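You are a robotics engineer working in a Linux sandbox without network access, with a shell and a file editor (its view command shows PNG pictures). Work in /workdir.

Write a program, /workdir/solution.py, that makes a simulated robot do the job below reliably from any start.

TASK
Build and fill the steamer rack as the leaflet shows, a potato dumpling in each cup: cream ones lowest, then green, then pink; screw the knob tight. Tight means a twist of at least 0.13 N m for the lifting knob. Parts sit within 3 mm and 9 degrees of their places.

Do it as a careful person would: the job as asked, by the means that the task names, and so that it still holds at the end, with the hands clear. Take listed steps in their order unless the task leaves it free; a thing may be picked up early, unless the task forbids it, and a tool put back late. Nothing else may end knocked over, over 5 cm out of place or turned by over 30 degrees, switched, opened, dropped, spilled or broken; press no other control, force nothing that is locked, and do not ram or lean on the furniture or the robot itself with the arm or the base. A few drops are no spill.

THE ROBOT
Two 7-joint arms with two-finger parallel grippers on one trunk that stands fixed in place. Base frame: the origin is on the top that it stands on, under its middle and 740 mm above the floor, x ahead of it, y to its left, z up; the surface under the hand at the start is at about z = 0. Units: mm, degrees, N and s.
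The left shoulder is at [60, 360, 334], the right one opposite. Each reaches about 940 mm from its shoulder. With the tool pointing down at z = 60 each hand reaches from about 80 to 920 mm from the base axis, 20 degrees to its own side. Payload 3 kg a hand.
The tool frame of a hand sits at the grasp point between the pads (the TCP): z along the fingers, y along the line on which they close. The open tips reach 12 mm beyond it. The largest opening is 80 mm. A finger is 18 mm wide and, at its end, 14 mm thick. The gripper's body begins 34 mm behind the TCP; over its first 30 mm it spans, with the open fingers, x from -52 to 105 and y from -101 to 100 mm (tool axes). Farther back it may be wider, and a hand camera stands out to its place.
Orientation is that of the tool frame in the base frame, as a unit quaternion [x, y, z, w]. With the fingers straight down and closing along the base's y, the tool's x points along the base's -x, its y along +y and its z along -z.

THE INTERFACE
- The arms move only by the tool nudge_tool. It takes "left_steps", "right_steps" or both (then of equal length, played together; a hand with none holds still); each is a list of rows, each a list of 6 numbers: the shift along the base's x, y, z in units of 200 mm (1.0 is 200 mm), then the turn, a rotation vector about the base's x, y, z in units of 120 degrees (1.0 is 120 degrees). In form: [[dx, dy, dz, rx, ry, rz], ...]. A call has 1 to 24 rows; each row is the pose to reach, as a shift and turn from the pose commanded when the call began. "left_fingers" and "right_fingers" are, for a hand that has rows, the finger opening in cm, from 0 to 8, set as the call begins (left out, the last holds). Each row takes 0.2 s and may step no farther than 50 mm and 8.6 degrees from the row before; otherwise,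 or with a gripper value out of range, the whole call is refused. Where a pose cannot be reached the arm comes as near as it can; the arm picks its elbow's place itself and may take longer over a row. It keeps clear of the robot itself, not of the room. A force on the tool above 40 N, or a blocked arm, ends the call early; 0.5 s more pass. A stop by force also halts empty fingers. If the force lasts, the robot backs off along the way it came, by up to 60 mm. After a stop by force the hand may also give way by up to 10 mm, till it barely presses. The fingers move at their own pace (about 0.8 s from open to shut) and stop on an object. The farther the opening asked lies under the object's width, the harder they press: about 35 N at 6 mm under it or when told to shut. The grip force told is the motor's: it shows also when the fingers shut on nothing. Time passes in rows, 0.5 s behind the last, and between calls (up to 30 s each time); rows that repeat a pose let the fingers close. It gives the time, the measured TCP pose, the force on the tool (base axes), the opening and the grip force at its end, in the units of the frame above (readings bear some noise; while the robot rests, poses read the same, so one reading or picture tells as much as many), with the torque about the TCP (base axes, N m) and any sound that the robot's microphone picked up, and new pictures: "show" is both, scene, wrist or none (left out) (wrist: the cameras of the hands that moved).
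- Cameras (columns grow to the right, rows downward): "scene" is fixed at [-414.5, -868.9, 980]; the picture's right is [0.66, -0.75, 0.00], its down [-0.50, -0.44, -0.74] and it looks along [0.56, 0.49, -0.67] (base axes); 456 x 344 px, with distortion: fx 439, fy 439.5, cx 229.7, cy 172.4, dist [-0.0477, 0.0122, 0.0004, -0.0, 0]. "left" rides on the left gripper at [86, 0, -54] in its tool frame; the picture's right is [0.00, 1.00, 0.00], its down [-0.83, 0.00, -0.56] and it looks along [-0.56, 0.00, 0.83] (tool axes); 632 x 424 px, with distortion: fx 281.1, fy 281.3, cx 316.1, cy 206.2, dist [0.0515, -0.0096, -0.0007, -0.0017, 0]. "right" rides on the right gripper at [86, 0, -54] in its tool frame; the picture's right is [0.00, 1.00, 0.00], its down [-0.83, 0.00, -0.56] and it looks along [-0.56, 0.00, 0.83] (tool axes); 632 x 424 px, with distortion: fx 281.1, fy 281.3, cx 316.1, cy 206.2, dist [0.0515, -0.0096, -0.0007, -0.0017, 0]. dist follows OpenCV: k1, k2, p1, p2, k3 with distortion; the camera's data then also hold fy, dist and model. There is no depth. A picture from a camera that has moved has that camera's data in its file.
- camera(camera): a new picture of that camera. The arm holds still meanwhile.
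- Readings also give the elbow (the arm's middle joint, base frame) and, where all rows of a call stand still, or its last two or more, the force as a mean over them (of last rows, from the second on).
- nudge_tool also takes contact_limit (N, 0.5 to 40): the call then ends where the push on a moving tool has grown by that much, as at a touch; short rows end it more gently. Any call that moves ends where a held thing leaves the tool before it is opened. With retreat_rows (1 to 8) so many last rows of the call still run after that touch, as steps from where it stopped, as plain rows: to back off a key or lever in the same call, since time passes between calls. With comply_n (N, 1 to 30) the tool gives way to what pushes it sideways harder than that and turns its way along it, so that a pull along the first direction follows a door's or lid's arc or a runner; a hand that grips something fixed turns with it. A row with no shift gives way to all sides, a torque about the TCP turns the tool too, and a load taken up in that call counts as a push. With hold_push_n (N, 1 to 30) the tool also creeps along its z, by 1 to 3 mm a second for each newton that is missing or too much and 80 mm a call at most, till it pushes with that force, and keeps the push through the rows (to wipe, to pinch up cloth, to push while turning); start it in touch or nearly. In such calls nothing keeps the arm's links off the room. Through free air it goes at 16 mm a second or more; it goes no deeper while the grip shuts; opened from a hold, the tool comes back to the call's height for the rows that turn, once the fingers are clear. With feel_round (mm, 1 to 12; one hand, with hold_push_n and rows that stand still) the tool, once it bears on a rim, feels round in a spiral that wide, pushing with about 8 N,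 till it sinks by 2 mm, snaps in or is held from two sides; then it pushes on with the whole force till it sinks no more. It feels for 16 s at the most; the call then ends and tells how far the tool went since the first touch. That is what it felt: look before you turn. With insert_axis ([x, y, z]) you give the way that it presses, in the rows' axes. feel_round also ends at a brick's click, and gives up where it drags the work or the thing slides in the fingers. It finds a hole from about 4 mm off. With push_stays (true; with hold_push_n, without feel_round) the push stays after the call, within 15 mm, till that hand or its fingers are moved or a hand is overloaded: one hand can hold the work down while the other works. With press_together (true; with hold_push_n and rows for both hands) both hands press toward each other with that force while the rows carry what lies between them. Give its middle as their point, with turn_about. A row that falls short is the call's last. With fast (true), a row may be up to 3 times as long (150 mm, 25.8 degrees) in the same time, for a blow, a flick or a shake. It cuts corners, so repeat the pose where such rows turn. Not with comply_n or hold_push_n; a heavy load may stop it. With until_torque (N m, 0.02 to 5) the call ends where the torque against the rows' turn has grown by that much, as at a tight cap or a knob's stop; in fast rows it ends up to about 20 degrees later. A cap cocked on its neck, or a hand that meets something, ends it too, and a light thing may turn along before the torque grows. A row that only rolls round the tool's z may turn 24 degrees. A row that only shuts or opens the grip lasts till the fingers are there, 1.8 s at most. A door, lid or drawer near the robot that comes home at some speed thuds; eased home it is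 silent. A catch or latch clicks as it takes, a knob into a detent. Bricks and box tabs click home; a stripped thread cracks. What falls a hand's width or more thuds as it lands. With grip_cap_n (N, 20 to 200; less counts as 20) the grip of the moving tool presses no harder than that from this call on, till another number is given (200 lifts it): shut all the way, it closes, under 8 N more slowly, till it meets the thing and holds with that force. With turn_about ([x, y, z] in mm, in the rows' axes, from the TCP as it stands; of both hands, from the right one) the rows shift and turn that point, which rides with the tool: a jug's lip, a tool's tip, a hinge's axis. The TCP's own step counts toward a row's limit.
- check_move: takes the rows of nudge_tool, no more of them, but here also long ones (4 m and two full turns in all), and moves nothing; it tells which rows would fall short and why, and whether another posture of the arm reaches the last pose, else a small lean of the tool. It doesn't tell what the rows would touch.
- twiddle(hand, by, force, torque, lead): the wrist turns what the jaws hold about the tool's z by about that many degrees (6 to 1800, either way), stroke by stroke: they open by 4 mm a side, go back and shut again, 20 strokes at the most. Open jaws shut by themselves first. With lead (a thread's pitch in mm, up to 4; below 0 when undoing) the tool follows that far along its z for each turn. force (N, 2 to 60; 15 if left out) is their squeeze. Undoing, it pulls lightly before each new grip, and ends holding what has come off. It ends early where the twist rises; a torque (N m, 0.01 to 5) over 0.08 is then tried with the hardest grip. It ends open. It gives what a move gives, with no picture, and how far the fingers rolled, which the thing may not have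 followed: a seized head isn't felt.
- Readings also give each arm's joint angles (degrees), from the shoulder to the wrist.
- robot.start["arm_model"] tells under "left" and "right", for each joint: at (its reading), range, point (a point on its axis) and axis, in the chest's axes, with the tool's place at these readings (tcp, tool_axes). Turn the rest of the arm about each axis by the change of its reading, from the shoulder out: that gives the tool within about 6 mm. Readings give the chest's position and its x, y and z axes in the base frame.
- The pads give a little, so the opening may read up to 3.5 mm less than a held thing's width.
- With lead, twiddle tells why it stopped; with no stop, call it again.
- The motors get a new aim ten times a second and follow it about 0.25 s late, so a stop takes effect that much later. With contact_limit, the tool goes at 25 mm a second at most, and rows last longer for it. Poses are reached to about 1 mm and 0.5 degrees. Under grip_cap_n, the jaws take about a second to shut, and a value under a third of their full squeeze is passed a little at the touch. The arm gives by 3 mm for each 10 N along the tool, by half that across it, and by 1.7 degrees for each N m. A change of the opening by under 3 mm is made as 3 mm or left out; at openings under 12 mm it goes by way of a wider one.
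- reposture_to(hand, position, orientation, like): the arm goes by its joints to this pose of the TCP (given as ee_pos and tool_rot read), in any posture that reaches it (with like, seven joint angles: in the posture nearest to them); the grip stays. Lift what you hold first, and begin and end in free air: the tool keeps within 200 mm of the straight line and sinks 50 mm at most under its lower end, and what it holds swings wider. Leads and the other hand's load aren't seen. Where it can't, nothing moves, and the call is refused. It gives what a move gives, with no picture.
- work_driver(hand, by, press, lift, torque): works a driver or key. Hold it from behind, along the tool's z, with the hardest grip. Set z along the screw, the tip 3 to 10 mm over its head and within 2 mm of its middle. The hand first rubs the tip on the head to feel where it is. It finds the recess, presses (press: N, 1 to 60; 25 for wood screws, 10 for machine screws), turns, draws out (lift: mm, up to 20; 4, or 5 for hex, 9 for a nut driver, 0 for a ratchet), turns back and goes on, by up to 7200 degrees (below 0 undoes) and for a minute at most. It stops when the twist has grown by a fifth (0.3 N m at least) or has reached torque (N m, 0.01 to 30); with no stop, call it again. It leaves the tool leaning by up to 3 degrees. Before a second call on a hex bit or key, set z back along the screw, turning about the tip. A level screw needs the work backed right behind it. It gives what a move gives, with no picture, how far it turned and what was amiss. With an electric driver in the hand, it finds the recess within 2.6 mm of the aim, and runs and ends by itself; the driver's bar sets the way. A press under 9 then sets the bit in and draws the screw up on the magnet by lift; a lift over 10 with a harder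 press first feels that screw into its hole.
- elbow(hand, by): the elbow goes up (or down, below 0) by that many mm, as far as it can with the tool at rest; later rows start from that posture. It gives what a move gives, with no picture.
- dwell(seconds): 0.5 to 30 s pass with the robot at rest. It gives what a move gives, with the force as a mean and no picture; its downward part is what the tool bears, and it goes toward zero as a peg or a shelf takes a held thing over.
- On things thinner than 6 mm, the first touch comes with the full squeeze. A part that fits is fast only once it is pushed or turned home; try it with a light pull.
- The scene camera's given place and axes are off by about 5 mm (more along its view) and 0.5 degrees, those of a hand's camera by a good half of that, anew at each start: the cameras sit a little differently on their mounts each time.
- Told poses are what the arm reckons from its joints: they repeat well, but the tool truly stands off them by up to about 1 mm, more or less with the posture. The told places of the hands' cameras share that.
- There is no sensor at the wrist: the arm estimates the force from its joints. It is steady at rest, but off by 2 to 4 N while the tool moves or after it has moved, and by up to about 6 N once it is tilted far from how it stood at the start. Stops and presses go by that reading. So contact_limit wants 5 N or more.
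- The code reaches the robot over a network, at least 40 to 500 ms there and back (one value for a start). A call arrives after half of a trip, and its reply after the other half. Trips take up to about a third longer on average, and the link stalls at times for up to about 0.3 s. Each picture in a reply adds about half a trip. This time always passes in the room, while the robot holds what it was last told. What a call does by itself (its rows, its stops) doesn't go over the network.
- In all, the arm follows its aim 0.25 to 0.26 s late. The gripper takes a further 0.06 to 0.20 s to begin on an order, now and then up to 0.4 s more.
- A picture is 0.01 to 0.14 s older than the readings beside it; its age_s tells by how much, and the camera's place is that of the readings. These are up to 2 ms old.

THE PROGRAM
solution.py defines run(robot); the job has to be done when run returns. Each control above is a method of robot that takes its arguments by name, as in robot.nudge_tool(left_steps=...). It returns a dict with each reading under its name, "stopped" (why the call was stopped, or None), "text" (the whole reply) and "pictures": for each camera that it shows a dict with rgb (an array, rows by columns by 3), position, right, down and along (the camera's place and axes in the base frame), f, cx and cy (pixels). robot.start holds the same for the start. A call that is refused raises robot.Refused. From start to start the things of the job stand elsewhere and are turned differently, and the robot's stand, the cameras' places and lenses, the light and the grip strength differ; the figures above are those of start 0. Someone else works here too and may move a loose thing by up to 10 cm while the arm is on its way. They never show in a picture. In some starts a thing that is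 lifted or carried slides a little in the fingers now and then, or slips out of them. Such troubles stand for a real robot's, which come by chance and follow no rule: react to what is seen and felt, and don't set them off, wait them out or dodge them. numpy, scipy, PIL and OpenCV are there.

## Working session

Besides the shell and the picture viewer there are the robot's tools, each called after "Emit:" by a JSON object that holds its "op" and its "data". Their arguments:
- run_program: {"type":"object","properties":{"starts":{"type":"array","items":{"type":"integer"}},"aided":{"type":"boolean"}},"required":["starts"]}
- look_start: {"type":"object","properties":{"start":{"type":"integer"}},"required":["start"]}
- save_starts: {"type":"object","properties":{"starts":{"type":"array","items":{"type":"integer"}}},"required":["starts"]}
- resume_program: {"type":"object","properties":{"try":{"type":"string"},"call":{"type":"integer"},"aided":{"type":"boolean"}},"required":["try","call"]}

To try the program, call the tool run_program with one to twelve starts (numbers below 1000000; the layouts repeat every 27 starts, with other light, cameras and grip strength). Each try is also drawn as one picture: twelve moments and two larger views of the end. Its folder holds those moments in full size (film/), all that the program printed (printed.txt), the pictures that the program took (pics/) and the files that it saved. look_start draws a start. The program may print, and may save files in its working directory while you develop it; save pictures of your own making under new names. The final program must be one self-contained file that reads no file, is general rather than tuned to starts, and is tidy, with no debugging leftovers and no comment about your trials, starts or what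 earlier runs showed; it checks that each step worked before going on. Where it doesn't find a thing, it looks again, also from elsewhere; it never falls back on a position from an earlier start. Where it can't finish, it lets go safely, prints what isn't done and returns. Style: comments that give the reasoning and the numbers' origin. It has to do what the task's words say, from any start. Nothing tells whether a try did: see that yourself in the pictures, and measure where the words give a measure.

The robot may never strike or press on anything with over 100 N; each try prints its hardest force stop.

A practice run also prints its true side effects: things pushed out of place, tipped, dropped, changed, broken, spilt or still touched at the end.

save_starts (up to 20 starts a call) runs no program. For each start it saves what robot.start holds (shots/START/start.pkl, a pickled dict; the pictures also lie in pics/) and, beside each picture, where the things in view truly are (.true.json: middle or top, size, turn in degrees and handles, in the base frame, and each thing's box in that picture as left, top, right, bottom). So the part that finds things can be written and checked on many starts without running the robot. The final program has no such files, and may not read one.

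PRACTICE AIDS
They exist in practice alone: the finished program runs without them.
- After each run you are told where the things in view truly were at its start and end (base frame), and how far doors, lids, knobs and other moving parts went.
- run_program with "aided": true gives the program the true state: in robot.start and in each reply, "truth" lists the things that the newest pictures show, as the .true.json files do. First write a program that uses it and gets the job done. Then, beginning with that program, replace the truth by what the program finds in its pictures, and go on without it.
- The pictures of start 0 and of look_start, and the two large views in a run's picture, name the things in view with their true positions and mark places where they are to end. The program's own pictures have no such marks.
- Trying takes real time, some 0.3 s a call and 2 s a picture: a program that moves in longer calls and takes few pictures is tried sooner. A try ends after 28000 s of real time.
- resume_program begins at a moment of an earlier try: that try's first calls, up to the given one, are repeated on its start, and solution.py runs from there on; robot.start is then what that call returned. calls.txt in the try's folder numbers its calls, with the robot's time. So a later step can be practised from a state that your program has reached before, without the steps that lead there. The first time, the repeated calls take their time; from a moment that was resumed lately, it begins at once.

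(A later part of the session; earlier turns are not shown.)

```bash
cd /workdir && cat src/30_find.py
```

```text
# ---------------------------------------------------------------- finding things
# Tints counted from the table's blue: steel has a warmth of 0.15 to 0.4, wood and
# dumplings over 0.5. Greenness is about -0.04 for wood, 0 for steel, 0.09 for cream,
# 0.47 for green and -0.43 for pink dumplings.

def off_table(view, table):
    """1 where a pixel shows anything but the table; NaN behind the fingers."""
    warmth = view.tints(table)[..., 0]
    glare = view.log.min(2) > np.log(235)
    return np.where(view.free > 0, (warmth > 0.1) | glare, np.nan).astype(np.float32)


def ring_mean(image, inner, outer):
    """Mean of the known pixels in a ring round each pixel, and the share that is known."""
    r = np.hypot(*(np.indices((2 * int(outer) + 3,) * 2) - int(outer) - 1))
    kernel = ((r >= inner) & (r <= outer)).astype(np.float32)
    kernel /= kernel.sum()
    known = cv2.filter2D(np.isfinite(image).astype(np.float32), -1, kernel,
                         borderType=cv2.BORDER_CONSTANT)
    total = cv2.filter2D(np.nan_to_num(image), -1, kernel, borderType=cv2.BORDER_CONSTANT)
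    return total / np.maximum(known, 1e-3), known


def peaks(score, least, spacing):
    """Rows and columns of the local maxima over `least`, the best first."""
    score = np.nan_to_num(score, nan=-9).astype(np.float32)
    tops = np.argwhere((score >= cv2.dilate(score, np.ones((5, 5)))) & (score > least))
    kept = []
    for top in sorted(tops, key=lambda t: -score[tuple(t)]):
        if all(np.hypot(*(top - k)) > spacing for k in kept):
            kept.append(top)
    return [tuple(k) for k in kept]


def vertex(before, at, after):
    """Where the parabola through three samples peaks, from the middle one."""
    return np.clip((before - after) / np.minimum(2 * (before - 2 * at + after), -1e-9), -1, 1)


def below_camera(view, z):
    """Middle and half width of the square at height z that the picture covers best."""
    middle = view.on_level(view.K[:2, 2], z)[0]
    return middle, min(1.1 * np.linalg.norm(middle - view.eye), 480)


def edge_points(view, image, points, normals, reach):
    """Slides each point along its normal to where the image rises most steeply.
    Returns the moved points of those that met an edge."""
    steps = np.linspace(-reach, reach, 41)
    line = points[:, None] + steps[:, None] * normals[:, None]
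    values = cv2.GaussianBlur(look_up(image, view.project(line)), (7, 1), 1.2)
    rise = np.nan_to_num(np.gradient(values, axis=1))
    rows, k = np.arange(len(points)), rise[:, 1:-1].argmax(1) + 1
    best = rise[rows, k]
    shift = steps[k] + vertex(rise[rows, k - 1], best, rise[rows, k + 1]) * reach / 20
    met = view.sees(line).all(1) & (best > 0.3 * np.median(best)) & (abs(shift) < 0.9 * reach)
    return (points + shift[:, None] * normals)[met], met


def fit_circle(view, image, centre, radius, reach):
    """The level circle near the given one across which the image rises outwards:
    its centre, its radius and the share of its outline that agrees."""
    normals = ring(1, 0, 72)
    centre, share = np.array(centre, float), 0.0
    for span in (reach, reach * 0.6):
        found, _ = edge_points(view, image, centre + radius * normals, normals, span)
        if len(found) < 18:
            return centre, radius, 0.0
        fit = least_squares(lambda x: np.hypot(*(found[:, :2] - x[:2]).T) - x[2],
                            [*centre[:2], radius], loss="cauchy", f_scale=reach / 12)
        centre[:2], radius = fit.x[:2], fit.x[2]
        share = np.sum(abs(fit.fun) < reach / 5) / len(normals)
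    return centre, radius, share


def find_discs(view, table, kinds, least=0.62):
    """Discs against the table's blue. `kinds` maps a name to the radius and height of its
    rim; the result lists (name, centre), the clearest first."""
    step, found = 1.5, []
    steel = off_table(view, table) * (view.tints(table)[..., 0] < 0.55)
    for name, (radius, z) in kinds.items():
        flat, points = view.flat(steel, *below_camera(view, z), step)
        inner, known = ring_mean(flat, (radius - 5) / step, radius / step)
        outer, _ = ring_mean(flat, (radius + 2.5) / step, (radius + 7) / step)
        score = np.where(known > 0.7, inner - outer, 0)
        found += [(score[k], name, points[k]) for k in peaks(score, least, 60 / step)]
    kept = []
    for _, name, centre in sorted(found, key=lambda disc: -disc[0]):
        if all(apart(centre, other) > 50 for _, other in kept):
            kept.append((name, centre))
    return kept


def find_dumplings(view, table, support=None):
    """Colour and middle of the underside of each dumpling. Unless `support` tells the height
    that they lie on, it is the table's where that shows round them, and else the board's."""
    tints, solid = view.tints(table), off_table(view, table)
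    warmth, green = tints[..., 0], tints[..., 1]
    masks = {"cream": (warmth > 0.48) & (green > 0.025) & (green < 0.22),
             "green": (warmth > 0.4) & (green > 0.22), "pink": (warmth > 0.4) & (green < -0.22)}
    found = []
    for colour, mask in masks.items():
        mask = cv2.morphologyEx((mask & (view.free > 0)).astype(np.uint8), cv2.MORPH_OPEN,
                                disc_kernel(7))
        outlines = cv2.findContours(mask, cv2.RETR_EXTERNAL, cv2.CHAIN_APPROX_NONE)[0]
        for outline in outlines:
            blob = cv2.drawContours(np.zeros_like(mask), [outline], 0, 1, -1)
            depth = cv2.distanceTransform(blob, cv2.DIST_L2, 5)
            edge = outline[:, 0].astype(float)
            clear = cv2.erode(view.free, np.ones((7, 7)), borderValue=0)
            edge = edge[look_up(clear, edge, 0) > 0.5]
            for row, column in peaks(depth, max(5, 0.75 * depth.max()), 1.6 * depth.max()):
                near = edge[np.hypot(*(edge - [column, row]).T) < 1.9 * depth[row, column]]
                if len(near) < 3.5 * depth[row, column]:
                    continue
                z = support
                if z is None:
                    around = [column, row] + ring(1.45 * depth[row, column], 0, 36)[:, :2]
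                    z = 0.0 if np.sum(look_up(solid, around) < 0.5) > 14 else BOARD_TOP
                guess = view.on_level([column, row], z + DUMPLING_H / 2)[0]
                centre, size = fit_dumpling(view, near, guess)
                if 0.8 < size < 1.15:
                    found.append((colour, at_height(centre, z)))
    return found


def fit_dumpling(view, outline, guess):
    """Centre, at the height of the guess, and relative size of the flattened ball that the
    rays through the outline touch. Stretched in z it is a true ball."""
    stretch = np.array([1, 1, 2 * DUMPLING_R / DUMPLING_H])
    rays = view.rays(outline) * stretch
    rays /= np.linalg.norm(rays, axis=1, keepdims=True)

    def misses(x):
        to_centre = (at_height(x, guess[2]) - view.eye) * stretch
        return np.linalg.norm(np.cross(rays, to_centre), axis=1) - x[2]

    fit = least_squares(misses, [*guess[:2], DUMPLING_R], loss="cauchy", f_scale=0.7)
    is_round = np.median(abs(fit.fun)) < 1.2
    return at_height(fit.x, guess[2]), is_round * fit.x[2] / DUMPLING_R


def find_tubes(view, middle, half):
    """Centres of tube ends that face up in this level square: a dark bore in a bright ring."""
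    grey, points = view.flat(np.where(view.free > 0, view.grey, np.nan), middle, half, 1.0)
    bore, known = ring_mean(grey, 0, 4.5)
    smooth = blur(grey, 0.8)
    rim = np.sort([np.roll(smooth, np.round(d[:2]).astype(int), (0, 1))
                   for d in ring(9.3, 0, 16)], axis=0)[1]
    found = []
    for k in peaks(np.where(known > 0.95, rim - bore, 0), 0.4, 15):
        centre, radius, share = fit_circle(view, view.light, points[k], TUBE_BORE, 3.0)
        if share > 0.7 and abs(radius - TUBE_BORE) < 1.3:
            found.append(centre)
    return found


def tube_shows(view, top, way):
    """Whether the post passes through a tube's end at this point. Seen from the side `way`,
    square to a face of the post, the bore shows as a dark gap right and left of it."""
    contrasts = []
    for side in heading(way + np.array([90, -90])):
        grey = look_up(view.grey, view.project(top + np.arange(4.5, 11.1, 0.25)[:, None] * side))
        contrasts.append(grey[-11:].max() - grey[:12].min())
    return min(contrasts) > 0.45


def find_knobs(view, table):
    """Centres of the tops of black, knob-sized lumps with the bare table round them."""
    step = 1.5
    square = (*below_camera(view, KNOB_H - 5), step)
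    grey, points = view.flat(np.where(view.free > 0, view.grey, np.nan), *square)
    solid, _ = view.flat(off_table(view, table), *square)
    warmth, _ = view.flat(view.tints(table)[..., 0], *square)
    core, known = ring_mean(grey, 0, 13 / step)
    spread = np.sqrt(abs(ring_mean(grey ** 2, 0, 13 / step)[0] - core ** 2))
    around, known_around = ring_mean(grey, 26 / step, 32 / step)
    likely = ((known > 0.95) & (known_around > 0.5) & (spread < 0.3)
              & (ring_mean(solid, 26 / step, 32 / step)[0] < 0.5)
              & (ring_mean(solid, 0, 13 / step)[0] > 0.6)
              & (ring_mean(warmth, 0, 13 / step)[0] < 0.45))
    found = []
    for k in peaks(np.where(likely, around - core, 0), 0.45, 30 / step):
        centre, radius, share = fit_circle(view, view.grey, at_height(points[k], KNOB_H - 1),
                                           KNOB_R, 7.0)
        if share > 0.5 and abs(radius - KNOB_R) < 3:
            found.append(centre)
    return found


def fit_neck(view, guess):
    """Middle of the knob's underside, from the arc of its round, black neck that faces
    a slanting camera; or None."""
    normals = heading(bearing(view.eye - guess) + np.linspace(-32, 32, 17))
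    found, _ = edge_points(view, view.grey, guess + NECK_R * normals, normals, 6.0)
    if len(found) < 11:
        return None
    fit = least_squares(lambda x: np.hypot(*(found[:, :2] - x).T) - NECK_R, guess[:2],
                        loss="cauchy", f_scale=0.2)
    middle = at_height(fit.x, guess[2])
    inside, outside = (np.median(look_up(view.grey, view.project(middle + r * normals)))
                       for r in (NECK_R - 2, NECK_R + 3))
    return middle if np.median(abs(fit.fun)) < 0.3 and outside - inside > 0.25 else None


def find_leaflet(views, table):
    """Middle, backward direction and half width of the leaflet's lower edge, or None.
    It is the first long stretch of paper that is met on the way out from the robot."""
    step, middle = 3.0, np.array([500.0, -200.0, 0.0])
    flats = [view.flat(off_table(view, table), middle, 480, step) for view in views]
    votes, points = np.array([flat for flat, _ in flats]), flats[0][1]
    paper = np.nansum(votes, 0) > 0.99 * np.isfinite(votes).sum(0)
    unseen = np.isnan(votes).all(0)
    # No part is as much as 200 mm long.
    wide = cv2.morphologyEx((paper | unseen).astype(np.uint8), cv2.MORPH_OPEN,
                            np.ones((9, int(200 / step))), borderValue=0) & paper
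    wide[points[..., 0] < middle[0]] = 0
    columns = np.flatnonzero(wide.any(0))
    edge = points[wide.argmax(0)[columns], columns]
    best = None
    for angle in np.arange(-30, 30.1, 0.5) if len(edge) else ():
        depth = edge @ heading(angle)
        agree = abs(depth - depth[:, None]) < 4
        on_line = agree[agree.sum(1).argmax()]
        if best is None or on_line.sum() > len(best[1]):
            best = heading(angle), edge[on_line]
    if best is None or len(best[1]) < 120 / step:
        return None
    # Its ends are where the table shows again behind that line.
    back, edge = best
    along, inside = np.arange(-600, 600, 5.0), edge[len(edge) // 2]
    probes = inside + 25 * back + along[:, None] * np.cross(UP, back)
    bare = np.any([look_up(off_table(view, table), view.project(probes)) < 0.5 for view in views], 0)
    ends = along[bare & (along < 0)].max(initial=-600), along[bare & (along > 0)].min(initial=600)
    return inside + np.mean(ends) * np.cross(UP, back), back, np.ptp(ends) / 2


CUPS = CUP_AT * heading(np.arange(4) * 90.0 + 45)
CUP_DOTS = np.vstack([[0, 0, 0], ring(8.0, 0, 4), ring(15.2, 0, 12)])
TRAY_DOTS = (CUPS[:, None] + CUP_DOTS).reshape(-1, 3) + DOT_Z * UP


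def find_dots(view, origin, axes):
    """The perforations round a tray's guessed pose, as points in the plane of its dots."""
    step = 0.4
    grey, points = view.flat(view.grey, origin + axes[:, 2] * DOT_Z, 100, step, axes)
    smooth = blur(grey, 1.0 / step)
    xx, yy, xy = (cv2.Sobel(smooth, -1, *order, scale=0.25 / step ** 2)
                  for order in ((2, 0), (0, 2), (1, 1)))
    # A dot curves up in every direction; an edge or a groove does not.
    dip = np.nan_to_num((xx + yy) / 2 - np.hypot((xx - yy) / 2, xy))
    top = (dip >= cv2.dilate(dip, np.ones((9, 9)))) & (dip > 0.03)
    i, j = np.nonzero(top[1:-1, 1:-1])
    i, j = i + 1, j + 1
    bowl = np.nan_to_num(xx + yy)
    di = vertex(bowl[i - 1, j], bowl[i, j], bowl[i + 1, j])
    dj = vertex(bowl[i, j - 1], bowl[i, j], bowl[i, j + 1])
    dots = points[i, j] + step * (di[:, None] * axes[:, 0] + dj[:, None] * axes[:, 1])
    return dots[view.sees(dots)] if len(dots) else dots


def cup_centres(dots):
    """The dots that have four others evenly round them and a ring of more beyond."""
    if len(dots) < 17:
        return np.zeros((0, 3))
    distance, index = cKDTree(dots).query(dots, 17)
    inner = distance[:, 1:5].mean(1)
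    lopsided = np.linalg.norm(dots[index[:, 1:5]].mean(1) - dots, axis=1)
    outer = (abs(distance[:, 5:] / inner[:, None] - 1.9) < 0.25).sum(1)
    return dots[(abs(inner - 8) < 2) & (lopsided < 0.7) & (outer >= 8)
                & (np.ptp(distance[:, 1:5], axis=1) < 2)]


class TrayFit:
    """A tray's pose (the middle of its underside and its axes) from its perforations."""

    def __init__(self, origin, axes):
        self.origin, self.axes = np.array(origin, float), axes
        self.model = self.pixels = np.zeros((0, 3))

    @property
    def yaw(self):
        return bearing(self.axes[:, 0])

    @property
    def tilt(self):
        return np.degrees(np.arccos(min(self.axes[2, 2], 1.0)))

    def solve(self, view, model, pixels, level=False):
        def placed(x):
            return self.origin + x[:3], turned(x[3:]) @ self.axes

        def misses(x):
            origin, axes = placed(x)
            stay = x[[2, 3, 4]] * (3.0 if level else 0.02)
            return np.r_[(view.project(model @ axes.T + origin) - pixels).ravel(), stay]

        self.origin, self.axes = placed(least_squares(misses, np.zeros(6), loss="soft_l1",
                                                      f_scale=0.5).x)

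    def refine(self, view, level=False):
        """From a pose that is right within 3 mm; tells how many dots agree."""
        for tolerance in (3.2, 1.5, 0.7):
            dots = find_dots(view, self.origin, self.axes)
            if len(dots) < 10:
                return 0
            distance, index = cKDTree(dots).query(TRAY_DOTS @ self.axes.T + self.origin)
            near = distance < tolerance
            if near.sum() < 10:
                return 0
            self.model, self.pixels = TRAY_DOTS[near], view.project(dots[index[near]])
            self.solve(view, self.model, self.pixels, level)
        return len(self.model)


def fit_tray(view, origin, axes, cups=3):
    """The tray within some 20 mm and 20 degrees of tilt of this pose, or None.
    At least so many empty cups have to show; fewer than two leave it level."""
    centres = cup_centres(find_dots(view, origin, axes))
    local = (centres - origin) @ axes
    keep = abs(np.hypot(local[:, 0], local[:, 1]) - CUP_AT) < 24
    centres, local = centres[keep], local[keep]
    if not cups <= len(centres) <= 4:
        return None
    # Neighbouring cups lie along the tray's axes; the tray looks the same every 90 degrees.
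    ways = [bearing(a - b) + 45 * (apart(a, b) > 80) for a, b in combinations(local, 2)]
    ways = np.radians(ways or [bearing(local[0]) + 45])
    turn = np.angle(np.sum(np.exp(4j * ways)), deg=True) / 4
    which = cKDTree(CUPS @ spin(turn).T).query(local)[1]
    if len(set(which)) < len(which):
        return None
    axes = axes @ spin(turn)
    tray = TrayFit(np.mean(centres - (CUPS[which] + DOT_Z * UP) @ axes.T, axis=0), axes)
    if len(centres) > 1:
        tray.solve(view, CUPS[which] + DOT_Z * UP, view.project(centres))
    return tray if tray.refine(view, level=len(centres) < 2) >= 12 * cups else None


def calibrate(views, trays, mount):
    """The camera's mount that makes several views of one tray on the table agree."""
    first = trays[0]
    quarters = [np.round((t.yaw - first.yaw) / 90) * 90 for t in trays]

    def misses(x):
        out = []
        for k, (view, tray) in enumerate(zip(views, trays)):
            # The arm's own pose is good to some 0.3 mm and 0.05 degrees from view to view.
            slack = x[10 + 6 * k:16 + 6 * k]
            view.remount(x[:6] + slack)
            points = tray.model @ spin(x[9] + quarters[k]).T + x[6:9]
            out += [(view.project(points) - tray.pixels).ravel() / 0.2,
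                    slack / [0.3, 0.3, 0.3, 0.05, 0.05, 0.05]]
        return np.concatenate(out + [[x[8] / 0.5]])

    start = np.r_[mount, first.origin[:2], 0, first.yaw, np.zeros(6 * len(views))]
    fit = least_squares(misses, start, loss="soft_l1")
    for view in views:
        view.remount(fit.x[:6])
    return fit.x[:6], np.abs(fit.x[10:].reshape(-1, 6)[:, :3]).max()


def fit_square(views, centre, outlines, play):
    """Centre and yaw of concentric level squares, given as (half side, height), whose edges
    show best within `play` of this point; and how much they stand out from other yaws."""
    step, half = 0.1, 12.0
    sides = np.repeat(np.arange(4) * 90.0, 9)
    along = np.tile(np.linspace(-0.85, 0.85, 9), 4)[:, None]
    slopes = [(size, np.dstack(np.gradient(blur(np.nan_to_num(
        view.flat(view.light, at_height(centre, z), half, step)[0]), 2.0))))
              for size, z in outlines for view in views]

    def strength(shifts, yaw):
        normals, total = heading(yaw + sides)[:, :2], 0
        for size, slope in slopes:
            edge = size * (normals + along * heading(yaw + sides + 90)[:, :2])
            at = (shifts[:, None] + edge + half) / step
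            across = (look_up(slope, at[..., ::-1], 0) * normals).sum(-1)
            rooted = np.sign(across) * np.sqrt(abs(across))
            total = total + abs(rooted.reshape(len(shifts), 4, -1).mean(2)).sum(1)
        return total

    grid = np.stack(np.meshgrid(*[np.linspace(-1, 1, 9)] * 2), -1).reshape(-1, 2)
    shift, yaws, typical = np.zeros(2), np.arange(0, 90, 2.0), None
    for span in (play, play / 4):
        scores = np.array([strength(shift + span * grid, yaw) for yaw in yaws])
        turn, place = np.unravel_index(scores.argmax(), scores.shape)
        shift, yaw = shift + span * grid[place], yaws[turn]
        typical, yaws = typical or np.median(scores.max(1)), yaw + np.arange(-3, 3.1, 0.2)
    return centre + at_height(shift, 0), yaw, scores.max() / typical


def fit_rings(view, centre, radii, play):
    """Centre of concentric level circles whose edges show best within `play` of this point,
    whatever lies behind them; and how much they stand out. Their size tells their height."""
    step = max(radii) / 80
    half = 1.2 * max(radii) + play
    flat = blur(np.nan_to_num(view.flat(view.log, centre, half, step)[0]), 1.5)
    slopes, normals = np.gradient(flat, axis=(0, 1)), ring(1, 0, 60)[:, :2]

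    def strength(shifts, size):
        total = 0
        for radius in radii:
            at = (shifts[:, None] + size * radius * normals + half)[..., ::-1] / step
            across = sum(look_up(slopes[k], at, 0) * normals[:, k, None] for k in (0, 1))
            total = total + np.sqrt(np.linalg.norm(across, axis=2)).mean(1)
        return total

    grid = np.stack(np.meshgrid(*[np.linspace(-1, 1, 21)] * 2), -1).reshape(-1, 2)
    shift, size, typical = np.zeros(2), 1.0, None
    for span, growth in ((play, 0.08), (play / 8, 0.02)):
        sizes = size + growth * np.linspace(-1, 1, 11)
        scores = np.array([strength(shift + span * grid, s) for s in sizes])
        which, place = np.unravel_index(scores.argmax(), scores.shape)
        shift, size, typical = shift + span * grid[place], sizes[which], typical or np.median(scores)
    return view.eye + (centre + at_height(shift, 0) - view.eye) / size, scores.max() / typical


def fit_hole(view, centre):
    """Centre and yaw of the dark square hole near this point of a hub's top, or None."""
    grey, points = view.flat(view.grey, centre, 26, 0.4)
    inner, outer = ring_mean(grey, 0, 5 / 0.4)[0], ring_mean(grey, 8.5 / 0.4, 11.5 / 0.4)[0]
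    for k in peaks(outer - inner, 0.3, 20)[:2]:
        place, yaw, clearness = fit_square([view], points[k], [(HOLE_HALF, centre[2])], 2.4)
        if clearness > 1.15:
            return place, yaw
    return None


def find_studs(view, guess, reach):
    """Where the stud's face may be, within reach of the guess: a light disc in a dark chamfer."""
    step = 0.2
    grey, points = view.flat(view.grey, at_height(guess, POST_TOP), reach + 3, step)
    face, known = ring_mean(grey, 0, 1.5 / step)
    smooth = blur(grey, 1.0)
    chamfer = np.sort([np.roll(smooth, np.round(d[:2] / step).astype(int), (0, 1))
                       for d in ring(2.45, 0, 16)], axis=0)[10]
    found = []
    for k in peaks(np.where(known > 0.95, face - chamfer, 0), 0.03, 3 / step)[:8]:
        centre, radius, share = fit_circle(view, -view.light, points[k], STUD_FACE_R, 0.9)
        if share > 0.5 and abs(radius - STUD_FACE_R) < 0.4 and apart(centre, guess) < reach:
            found.append(centre)
    return found


def fit_post(views, guess, reach):
    """Place and yaw of the post from views of its top from several sides, or None.
    Only the true stud is seen in the same place from two of them."""
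    studs = np.array([stud for view in views for stud in find_studs(view, guess, reach)])
    if len(studs) < 2:
        return None
    together = np.linalg.norm(studs - studs[:, None], axis=2) < 1.2
    same = studs[together[together.sum(1).argmax()]]
    # The square's chamfer is 1.4 mm wide and 2.5 mm high.
    outlines = [(POST_HALF - 0.1, POST_SHOULDER - 1), (POST_HALF - 1.5, POST_SHOULDER + 1.5)]
    middle, yaw, clearness = fit_square(views, same.mean(0), outlines, 0.6)
    if len(same) < 2 or clearness < 1.1:
        return None
    # The stud hides parts of the far edges. Those that face a camera give the true yaw.
    along = np.linspace(-3.6, 3.6, 15)
    for _ in range(2):
        slants = []
        for view, side in product(views, yaw + np.arange(4) * 90):
            if abs(wrap(bearing(view.eye - middle) - side)) < 68:
                edge = (at_height(middle, outlines[0][1]) + outlines[0][0] * heading(side)
                        + along[:, None] * heading(side + 90))
                found, met = edge_points(view, -view.light, edge, heading(np.full(15, side)), 0.9)
                if met.sum() > 11:
                    slants.append(-np.polyfit(along[met], (found - middle) @ heading(side), 1)[0])
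        yaw += np.degrees(np.median(slants)) if slants else 0
    return at_height(same.mean(0), 0), yaw
```

```bash
cd /workdir && cat src/40_room.py src/50_hand.py src/60_parts.py
```

```text
# ---------------------------------------------------------------- the arm in the room

def finger_boxes(opening):
    """Both fingers as boxes (low and high corner) in the tool's frame: tip, slant, root."""
    boxes = []
    for x, y0, y1, z0, z1 in ((9, 0, 15, -7, 12), (10, 8, 21, -16, -7), (10.5, 11, 27, -36, -16)):
        for side in (1, -1):
            ys = sorted([side * (opening / 2 + y0), side * (opening / 2 + y1)])
            boxes.append([[-x, ys[0], z0], [x, ys[1], z1]])
    return np.array(boxes, float)


def box_corners(low, high):
    return np.where(np.indices((2, 2, 2)).reshape(3, -1).T, high, low)


def prism(outline, y0, y1, step):
    """Points on the mantle of a prism along the tool's y with this outline in x and z."""
    corners = np.array(outline, float)
    rim = np.vstack([np.linspace(a, b, int(np.linalg.norm(b - a) / step) + 1, endpoint=False)
                     for a, b in zip(corners, np.roll(corners, -1, 0))])
    return np.array([[x, y, z] for x, z in rim
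                     for y in np.linspace(y0, y1, int((y1 - y0) / step) + 2)])


# The hand's body in the tool's frame, measured in pictures of it.
HAND_BODY = np.vstack([
    prism([(23, -34), (32, -60), (32, -75), (-32, -75), (-32, -60), (-23, -34)], -101, 101, 7),
    prism([(33, -85), (33, -160), (-33, -160), (-33, -85)], -95, 95, 12),
    prism([(-25, -44), (-25, -84), (-52, -84), (-52, -44)], -16, 16, 7),
    prism([(73, -63), (91.5, -50), (104.5, -69), (86, -82)], -13, 13, 6),
    prism([(31, -84), (73, -66), (80, -76), (31, -94)], -6, 6, 7),
    *[ring(46, z, 36) for z in range(-107, -170, -10)]])


def hand_points(opening):
    fingers = [prism([(low[0], low[2]), (high[0], low[2]), (high[0], high[2]), (low[0], high[2])],
                     low[1], high[1], 6.5) for low, high in finger_boxes(opening)]
    return np.vstack(fingers + [HAND_BODY])


SHOULDER = np.array([60.0, -360.0, 334.0])
LAST_JOINT = np.radians(np.arange(-204, 115, 4.0))


def posture(poses):
    """For each pose: degrees left to the nearest joint limit, the elbow and the wrist.

    The links' lengths and the limits are those of robot.start["arm_model"]. For each angle
    of the last joint the rest follows in closed form; the arm likes its elbow high."""
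    def dot(a, b):
        return (a * b).sum(-1)

    x, y, z = (axes_of(poses)[:, None, :, k] for k in range(3))
    crank = np.sin(LAST_JOINT)[:, None] * y - np.cos(LAST_JOINT)[:, None] * x
    wrist = poses[:, None, :3] - 207 * z - 88 * crank
    span = wrist - SHOULDER
    a, b = 316 * 384 - 82.5 ** 2, 82.5 * (316 + 384)
    with np.errstate(invalid="ignore"):
        q4 = np.arctan2(b, a) + np.arccos((dot(span, span) - 316 ** 2 - 384 ** 2 - 2 * 82.5 ** 2)
                                          / (2 * np.hypot(a, b)))
        along = 316 * np.cos(q4) + 82.5 * np.sin(q4) + 384
        aside = 82.5 * np.cos(q4) - 316 * np.sin(q4) - 82.5
        q6 = (np.arctan2(dot(span, crank), dot(span, z)) % (2 * np.pi)
              - np.arccos(along / np.hypot(dot(span, z), dot(span, crank))))
        forearm = np.cos(q6)[..., None] * z + np.sin(q6)[..., None] * crank
        offset = (span - along[..., None] * forearm) / aside[..., None]
        q2 = np.arccos(np.cos(q4) * forearm[..., 2] - np.sin(q4) * offset[..., 2])
        q5 = np.arccos(np.clip(dot(np.cross(forearm, offset), np.cross(crank, z)), -1, 1))
    q2, q4, q5, q6 = np.degrees([q2, q4, q5, q6])
    slack = np.nan_to_num(np.min([99 - q2, 174 - q4, 164 - q5, q6 + 33, 179 - q6], 0), nan=-90)
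    elbow = np.nan_to_num(wrist - 384 * forearm + 82.5 * offset)
    rows, best = np.arange(len(poses)), (elbow[..., 2] + 40 * np.minimum(slack, 6)).argmax(1)
    # A limit that is only avoided by swinging the elbow far down counts as reached.
    sunk = elbow[..., 2].max(1) - elbow[rows, best, 2]
    spare = np.minimum(slack[rows, best], (110 - sunk) / 10)
    # The last joint's range, as a yaw from the direction in which the arm reaches.
    turn = poses[:, 3] - bearing(poses[:, :3] - SHOULDER)
    return np.min([spare, turn + 115, 195 - turn], 0), elbow[rows, best], wrist[rows, best]


class Room:
    """What the arm has to miss: upright columns (x, y, radius, top) and the leaning leaflet.
    As nothing overhangs, a pose that is clear can be reached and left straight from above."""

    def __init__(self, columns, leaflet, shunned=()):
        # The bases of both arms and the mast between them.
        robot = [[60, -360, 85, 400], [60, 360, 95, 700], [0, 0, 85, 900]]
        self.columns = np.array([*robot, *columns], float)
        self.leaflet, self.shunned = leaflet, shunned

    def gap(self, points, enough, own_base=True):
        """Each point's distance from the nearest obstacle but the table, up to `enough`."""
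        gap = np.full(len(points), float(enough))
        low, high = points.min(0) - enough, points.max(0) + enough
        for x, y, radius, top in self.columns[0 if own_base else 1:]:
            if top > low[2] and low[0] - radius < x < high[0] + radius \
                    and low[1] - radius < y < high[1] + radius:
                side = np.hypot(points[:, 0] - x, points[:, 1] - y) - radius
                gap = np.minimum(gap, np.maximum(side, points[:, 2] - top))
        if self.leaflet is not None:
            # It leans back by 30 degrees or more and is under 300 mm high.
            middle, back, half = self.leaflet
            behind, along = (points - middle) @ back, (points - middle) @ np.cross(UP, back)
            gap = np.minimum(gap, np.max([0.5 * points[:, 2] - 0.87 * behind, abs(along) - half,
                                          points[:, 2] - 300], 0))
        return gap

    def clearance(self, poses, points, enough=12.0):
        """For each pose, the least gap of these points of the tool's frame and of the forearm;
        far below zero where the arm does not reach."""
        out = np.full(len(poses), -99.0)
        if not len(poses):
            return out
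        spare, elbows, wrists = posture(poses)
        for k in np.flatnonzero(spare > 0.5):
            axes = axes_of(poses[k])
            # Wrist and forearm as balls of 62 mm.
            neck = poses[k, :3] - np.outer([190, 230], axes[:, 2])
            links = np.vstack([neck, np.linspace(wrists[k], elbows[k], 9)[:5]])
            arm = min(self.gap(links, 62 + enough, own_base=False).min(), links[:, 2].min()) - 62
            out[k] = min(arm, self.gap(points @ axes.T + poses[k, :3], enough).min())
        return out


YAWS = np.arange(-170, 270, 5.0)


def poses_for(point, held, yaws, pitch):
    """The poses at these yaws that bring the tool frame's point `held` to `point`."""
    poses = np.array([pose(point, yaw, pitch) for yaw in yaws])
    poses[:, :3] -= axes_of(poses) @ held
    return poses


def best_of(poses, room, points, rise, enough=12.0):
    """The pose with the widest margin, and that margin: the lesser of the clearance in mm and
    the degrees that the joints have to spare, there and up to `rise` above it."""
    spare = np.min([posture(lifted(poses, dz))[0] for dz in np.linspace(0, rise, 4)], 0)
    clearance = np.full(len(poses), -99.0)
    clearance[spare > 0] = room.clearance(poses[spare > 0], points, enough)
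    margin = np.minimum(clearance, spare)
    # A pose like one that has failed is tried again only where nothing else will do.
    for failed in room.shunned:
        alike = (abs(poses - failed) < [20, 20, 70, 18, 8, 20]).all(1)
        margin[alike] = np.minimum(margin[alike], 2.1 + margin[alike] / 100)
    turn = poses[:, 3] - bearing(poses[:, :3] - SHOULDER)
    best = np.argmax(margin + (clearance + spare) / 8 - abs(turn - 30) / 150)
    return poses[best], margin[best]
# ---------------------------------------------------------------- moving the hand

NO_LOAD = np.zeros((0, 3))


def steps_along(waypoints, stride):
    """Poses after the first waypoint, at most `stride` mm and 8 degrees apart."""
    steps = []
    for a, b in zip(waypoints, waypoints[1:]):
        count = max(np.linalg.norm((b - a)[:3]) / stride, np.linalg.norm((b - a)[3:]) / 8)
        steps.extend(np.linspace(a, b, int(np.ceil(count)) + 1)[1:])
    return np.array(steps or waypoints[-1:])


def rows_for(start, poses):
    """The poses as rows of nudge_tool."""
    turns = Rotation.from_matrix(axes_of(poses) @ axes_of(start).T).as_rotvec(degrees=True)
    return np.hstack([(poses[:, :3] - start[:3]) / 200, turns / 120]).tolist()


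class Hand:
    """One of the hands: its moves, its grip and its camera."""

    def __init__(self, robot, side):
        self.robot, self.side = robot, side
        self.mount = np.zeros(6)
        self.pose = np.zeros(6)
        self.note(robot.start)
        picture = robot.start["pictures"][side]
        to_camera = camera_axes(picture).T
        self.tool_in_camera = (to_camera @ (self.pose[:3] - picture["position"]),
                               to_camera @ axes_of(self.pose))

    def note(self, reply):
        """Takes in the readings of a reply."""
        axes = Rotation.from_quat(reply[self.side + "_tool_rot"]).as_matrix()
        self.pose = pose_from(reply[self.side + "_ee_pos"], axes, self.pose[3])
        self.opening, self.grip = reply[self.side + "_width"], reply[self.side + "_grasp_force"]
        self.force = np.array(reply[self.side + "_wrist_force"])
        return reply

    def nudge(self, poses, opening=None, **options):
        """One call through these poses; tells why it was stopped, if it was."""
        options[self.side + "_steps"] = rows_for(self.pose, np.array(poses))
        if opening is not None:
            options[self.side + "_fingers"] = float(np.clip(opening / 10, 0, 8))
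        return self.note(self.robot.nudge_tool(**options))["stopped"]

    def follow(self, waypoints, stride=45.0, **options):
        """Goes through the waypoints and comes to rest; tells why it was stopped, if it was."""
        steps = steps_along([self.pose, *waypoints], stride)
        steps = np.vstack([steps, steps[-1], steps[-1]])
        # Twenty rows keep the turn of a call under half a revolution.
        for part in np.array_split(steps, int(np.ceil(len(steps) / 20))):
            stopped = self.nudge(part, **options)
            if stopped:
                return stopped
            if np.linalg.norm((part[-1] - self.pose)[:3]) > 6 or abs(part[-1] - self.pose)[3:].max() > 4:
                return "out of reach"
        return None

    def go(self, *waypoints, **options):
        stopped = self.follow(waypoints, **options)
        if stopped:
            raise Trouble(f"a move was cut short: {stopped}")

    def shift(self, offsets, **options):
        """One call of plain shifts. Turns by tenths of a degree would only wind up the
        friction in the wrist, so fine moves leave them out."""
        return self.nudge([self.pose + np.r_[offset, 0, 0, 0] for offset in offsets], **options)

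    def point(self, held):
        """Where this point of the tool's frame is now."""
        return self.pose[:3] + axes_of(self.pose) @ held

    def centre(self, held, goal, within):
        """Brings a point of the tool's frame to the goal. The joints stick and slip by
        up to a millimetre, so this takes some tries."""
        for _ in range(8):
            miss = goal - self.point(held)
            if np.hypot(*miss[:2]) < within and abs(miss[2]) < 1.0:
                break
            self.shift([0.8 * miss] * 3)

    def feel_down(self, depth, limit=6.0):
        """Goes slowly down by up to `depth`; tells whether it met something."""
        count = min(int(depth / 2) + 1, 22)
        stopped = self.shift(np.outer(np.minimum(np.arange(1, count + 2), count), -UP * depth / count),
                             contact_limit=limit)
        if stopped and "force" not in stopped:
            raise Trouble(f"a move was cut short: {stopped}")
        return bool(stopped)

    def fingers(self, opening):
        self.nudge([self.pose] * 3, opening=opening)

    def look(self):
        picture = self.robot.camera(camera=self.side)["pictures"][self.side]
        return View(picture, self.mount, self.tool_in_camera, self.opening)

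    def aimed_at(self, point, distance, yaw, pitch):
        """The pose whose camera has this point in the middle of its picture."""
        shift, axes = self.tool_in_camera
        return poses_for(point, axes.T @ (distance * UP - shift), [yaw], pitch)[0]

    def reaches(self, waypoints):
        """Whether the arm, as it stands, can follow the waypoints without meeting itself."""
        steps = steps_along([self.pose, *waypoints], 20)
        steps = steps[np.unique(np.linspace(0, len(steps) - 1, 24).round().astype(int))]
        reply = self.robot.check_move(**{self.side + "_steps": rows_for(self.pose, steps)})
        return "fall short" not in reply["text"]

    def ways_to(self, goal, room, load, margin):
        """Ways to the goal, the lowest first, that keep the hand and its load this far clear of
        everything, but for the first stretch straight up and the last one straight down."""
        points = np.vstack([hand_points(self.opening), load])

        def is_clear(poses):
            lowest = poses[:, 2] + (axes_of(poses)[:, 2] @ points.T).min(1)
            return (room.clearance(poses, points, margin + 1) >= margin) & (lowest >= margin)

        def clear_above(q):
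            poses = np.array([lifted(q, dz) for dz in range(0, 300, 10)])
            return poses[np.argmax(is_clear(poses))]

        def raised(q, z, out):
            return pose(at_height(q, z) + out * heading(bearing(q[:3] - SHOULDER)), *q[3:])

        first, last = clear_above(self.pose), clear_above(goal)
        for top in np.arange(max(first[2], last[2]), 460, 30):
            # Close to the shoulder the elbow cannot fold far enough; a bulge avoids that.
            for bulge in (0, 70, 140):
                for out_first, out_last in ((0, 0), (bulge, 0), (0, bulge))[:3 if bulge else 1]:
                    way = [first, raised(first, top, out_first),
                           raised((first + last) / 2, top, bulge), raised(last, top, out_last), last]
                    if is_clear(steps_along(way, 20)).all():
                        yield way + [goal]

    def travel(self, goal, room, load=NO_LOAD, onward=0.0):
        """Goes to the goal by a way that also lets it go `onward` straight down from there."""
        for margin in (15, 6):
            for way in islice(self.ways_to(goal, room, load, margin), 8):
                if self.reaches(way + [lifted(goal, -onward)]):
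                    return self.go(*way, stride=28.0 if len(load) else 45.0)
        raise Trouble("there is no clear way")
# ---------------------------------------------------------------- what is where

# Each kind of thing as columns: radius and height.
SHAPES = {"tray": [(TRAY_R, CUP_TOP), (HUB_R, HUB_TOP)], "lid": [(LID_R, PLATE), (HUB_R, LID_TOP)],
          "tube": [(TUBE_R, TUBE_H)], "knob": [(KNOB_R, KNOB_H)],
          **{colour: [(DUMPLING_R, 22), (17, 26), (11, DUMPLING_H)] for colour in COLOURS}}


class Thing:
    """A loose part: its kind, the middle of its underside and its yaw."""

    def __init__(self, kind, at, yaw=0.0):
        self.kind, self.at, self.yaw = kind, at, yaw

    def columns(self):
        return [[*self.at[:2], radius, self.at[2] + top] for radius, top in SHAPES[self.kind]]


class Rack:
    """The foot and what sits on its post."""

    def __init__(self):
        self.post, self.yaw = None, 0.0
        self.parts = []
        # The top tray: its turn from the post's yaw and which of its cups are filled.
        self.twist, self.filled = 0.0, set()
        self.tight = False

    @property
    def seat(self):
        """The height at which the next part comes to rest."""
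        return COLLAR_TOP + sum(SHAPES[kind][-1][1] for kind in self.parts)

    @property
    def floor(self):
        """The height of the top tray's underside."""
        return COLLAR_TOP + STOREY * (self.parts.count("tray") - 1)

    @property
    def colour(self):
        """The colour that belongs on the top tray."""
        return COLOURS[self.parts.count("tray") - 1]

    @property
    def next(self):
        """The kind of thing that the leaflet asks for next; None when all is done."""
        if self.parts[-1:] == ["tube"] and len(self.filled) < 4:
            return self.colour
        return None if self.tight else (STACK + ["twist"])[len(self.parts)]

    @property
    def rim(self):
        """Radius and height of the uppermost disc."""
        if "lid" in self.parts:
            return LID_R, COLLAR_TOP + 3 * STOREY + PLATE
        return (TRAY_R, self.floor + PLATE) if self.parts else (FOOT_R, FOOT_RIM)

    def cups(self):
        return at_height(self.post, self.floor) + CUPS @ spin(self.yaw + self.twist).T

    def move_to(self, post, yaw):
        self.post, self.yaw = post, self.yaw + wrap(yaw - self.yaw, 90)

    def columns(self):
        middle = list(self.post[:2])
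        corners = self.post + ring(POST_HALF, 0, 4) @ spin(self.yaw + 45).T
        columns = [middle + [3, POST_TOP], middle + [POST_HALF, POST_SHOULDER + 1],
                   middle + [HUB_R, self.seat], middle + [FOOT_R, FOOT_RIM + 6],
                   *[[*corner[:2], 2.1, POST_SHOULDER + 1] for corner in corners]]
        if self.parts:
            columns.append(middle + [TRAY_R, self.floor + CUP_TOP])
            for cup in self.cups()[sorted(self.filled)]:
                columns += Thing(COLOURS[0], cup + (PLATE + 1) * UP).columns()
        if "lid" in self.parts:
            columns.append(middle + [*self.rim])
        if "knob" in self.parts:
            columns.append(middle + [KNOB_R, POST_TOP + KNOB_H])
        return columns


class Hold:
    """How a part sits in the hand: the middle of its underside and its axes in the tool's frame."""

    def __init__(self, thing, tcp, tool_axes, at, axes):
        self.thing = thing
        self.at, self.axes = tool_axes.T @ (at - tcp), tool_axes.T @ axes

    def seen_from(self, view):
        """The part's place and axes in the room when this picture was taken."""
        return view.tcp + view.tool_axes @ self.at, view.tool_axes @ self.axes

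    def carry(self, point, part_yaw, yaw_near):
        """The hand's pose that has the part level at this point and yaw."""
        axes = spin(part_yaw) @ self.axes.T
        return pose_from(point - axes @ self.at, axes, yaw_near)

    def poses(self, point, part_yaws):
        """All such poses, also those that differ by a full turn of the wrist."""
        poses = np.array([self.carry(point, part_yaw, near) for part_yaw in part_yaws
                          for near in (0, 110)])
        return np.unique(poses.round(3), axis=0)

    def points(self):
        rings = [ring(share * radius, z, int(share * radius) + 4) for share in (0.2, 0.6, 1)
                 for radius, top in SHAPES[self.thing.kind] for z in (0, top)]
        return np.vstack(rings) @ self.axes.T + self.at


def name_of(kind):
    return kind + " dumpling" if kind in COLOURS else kind
```

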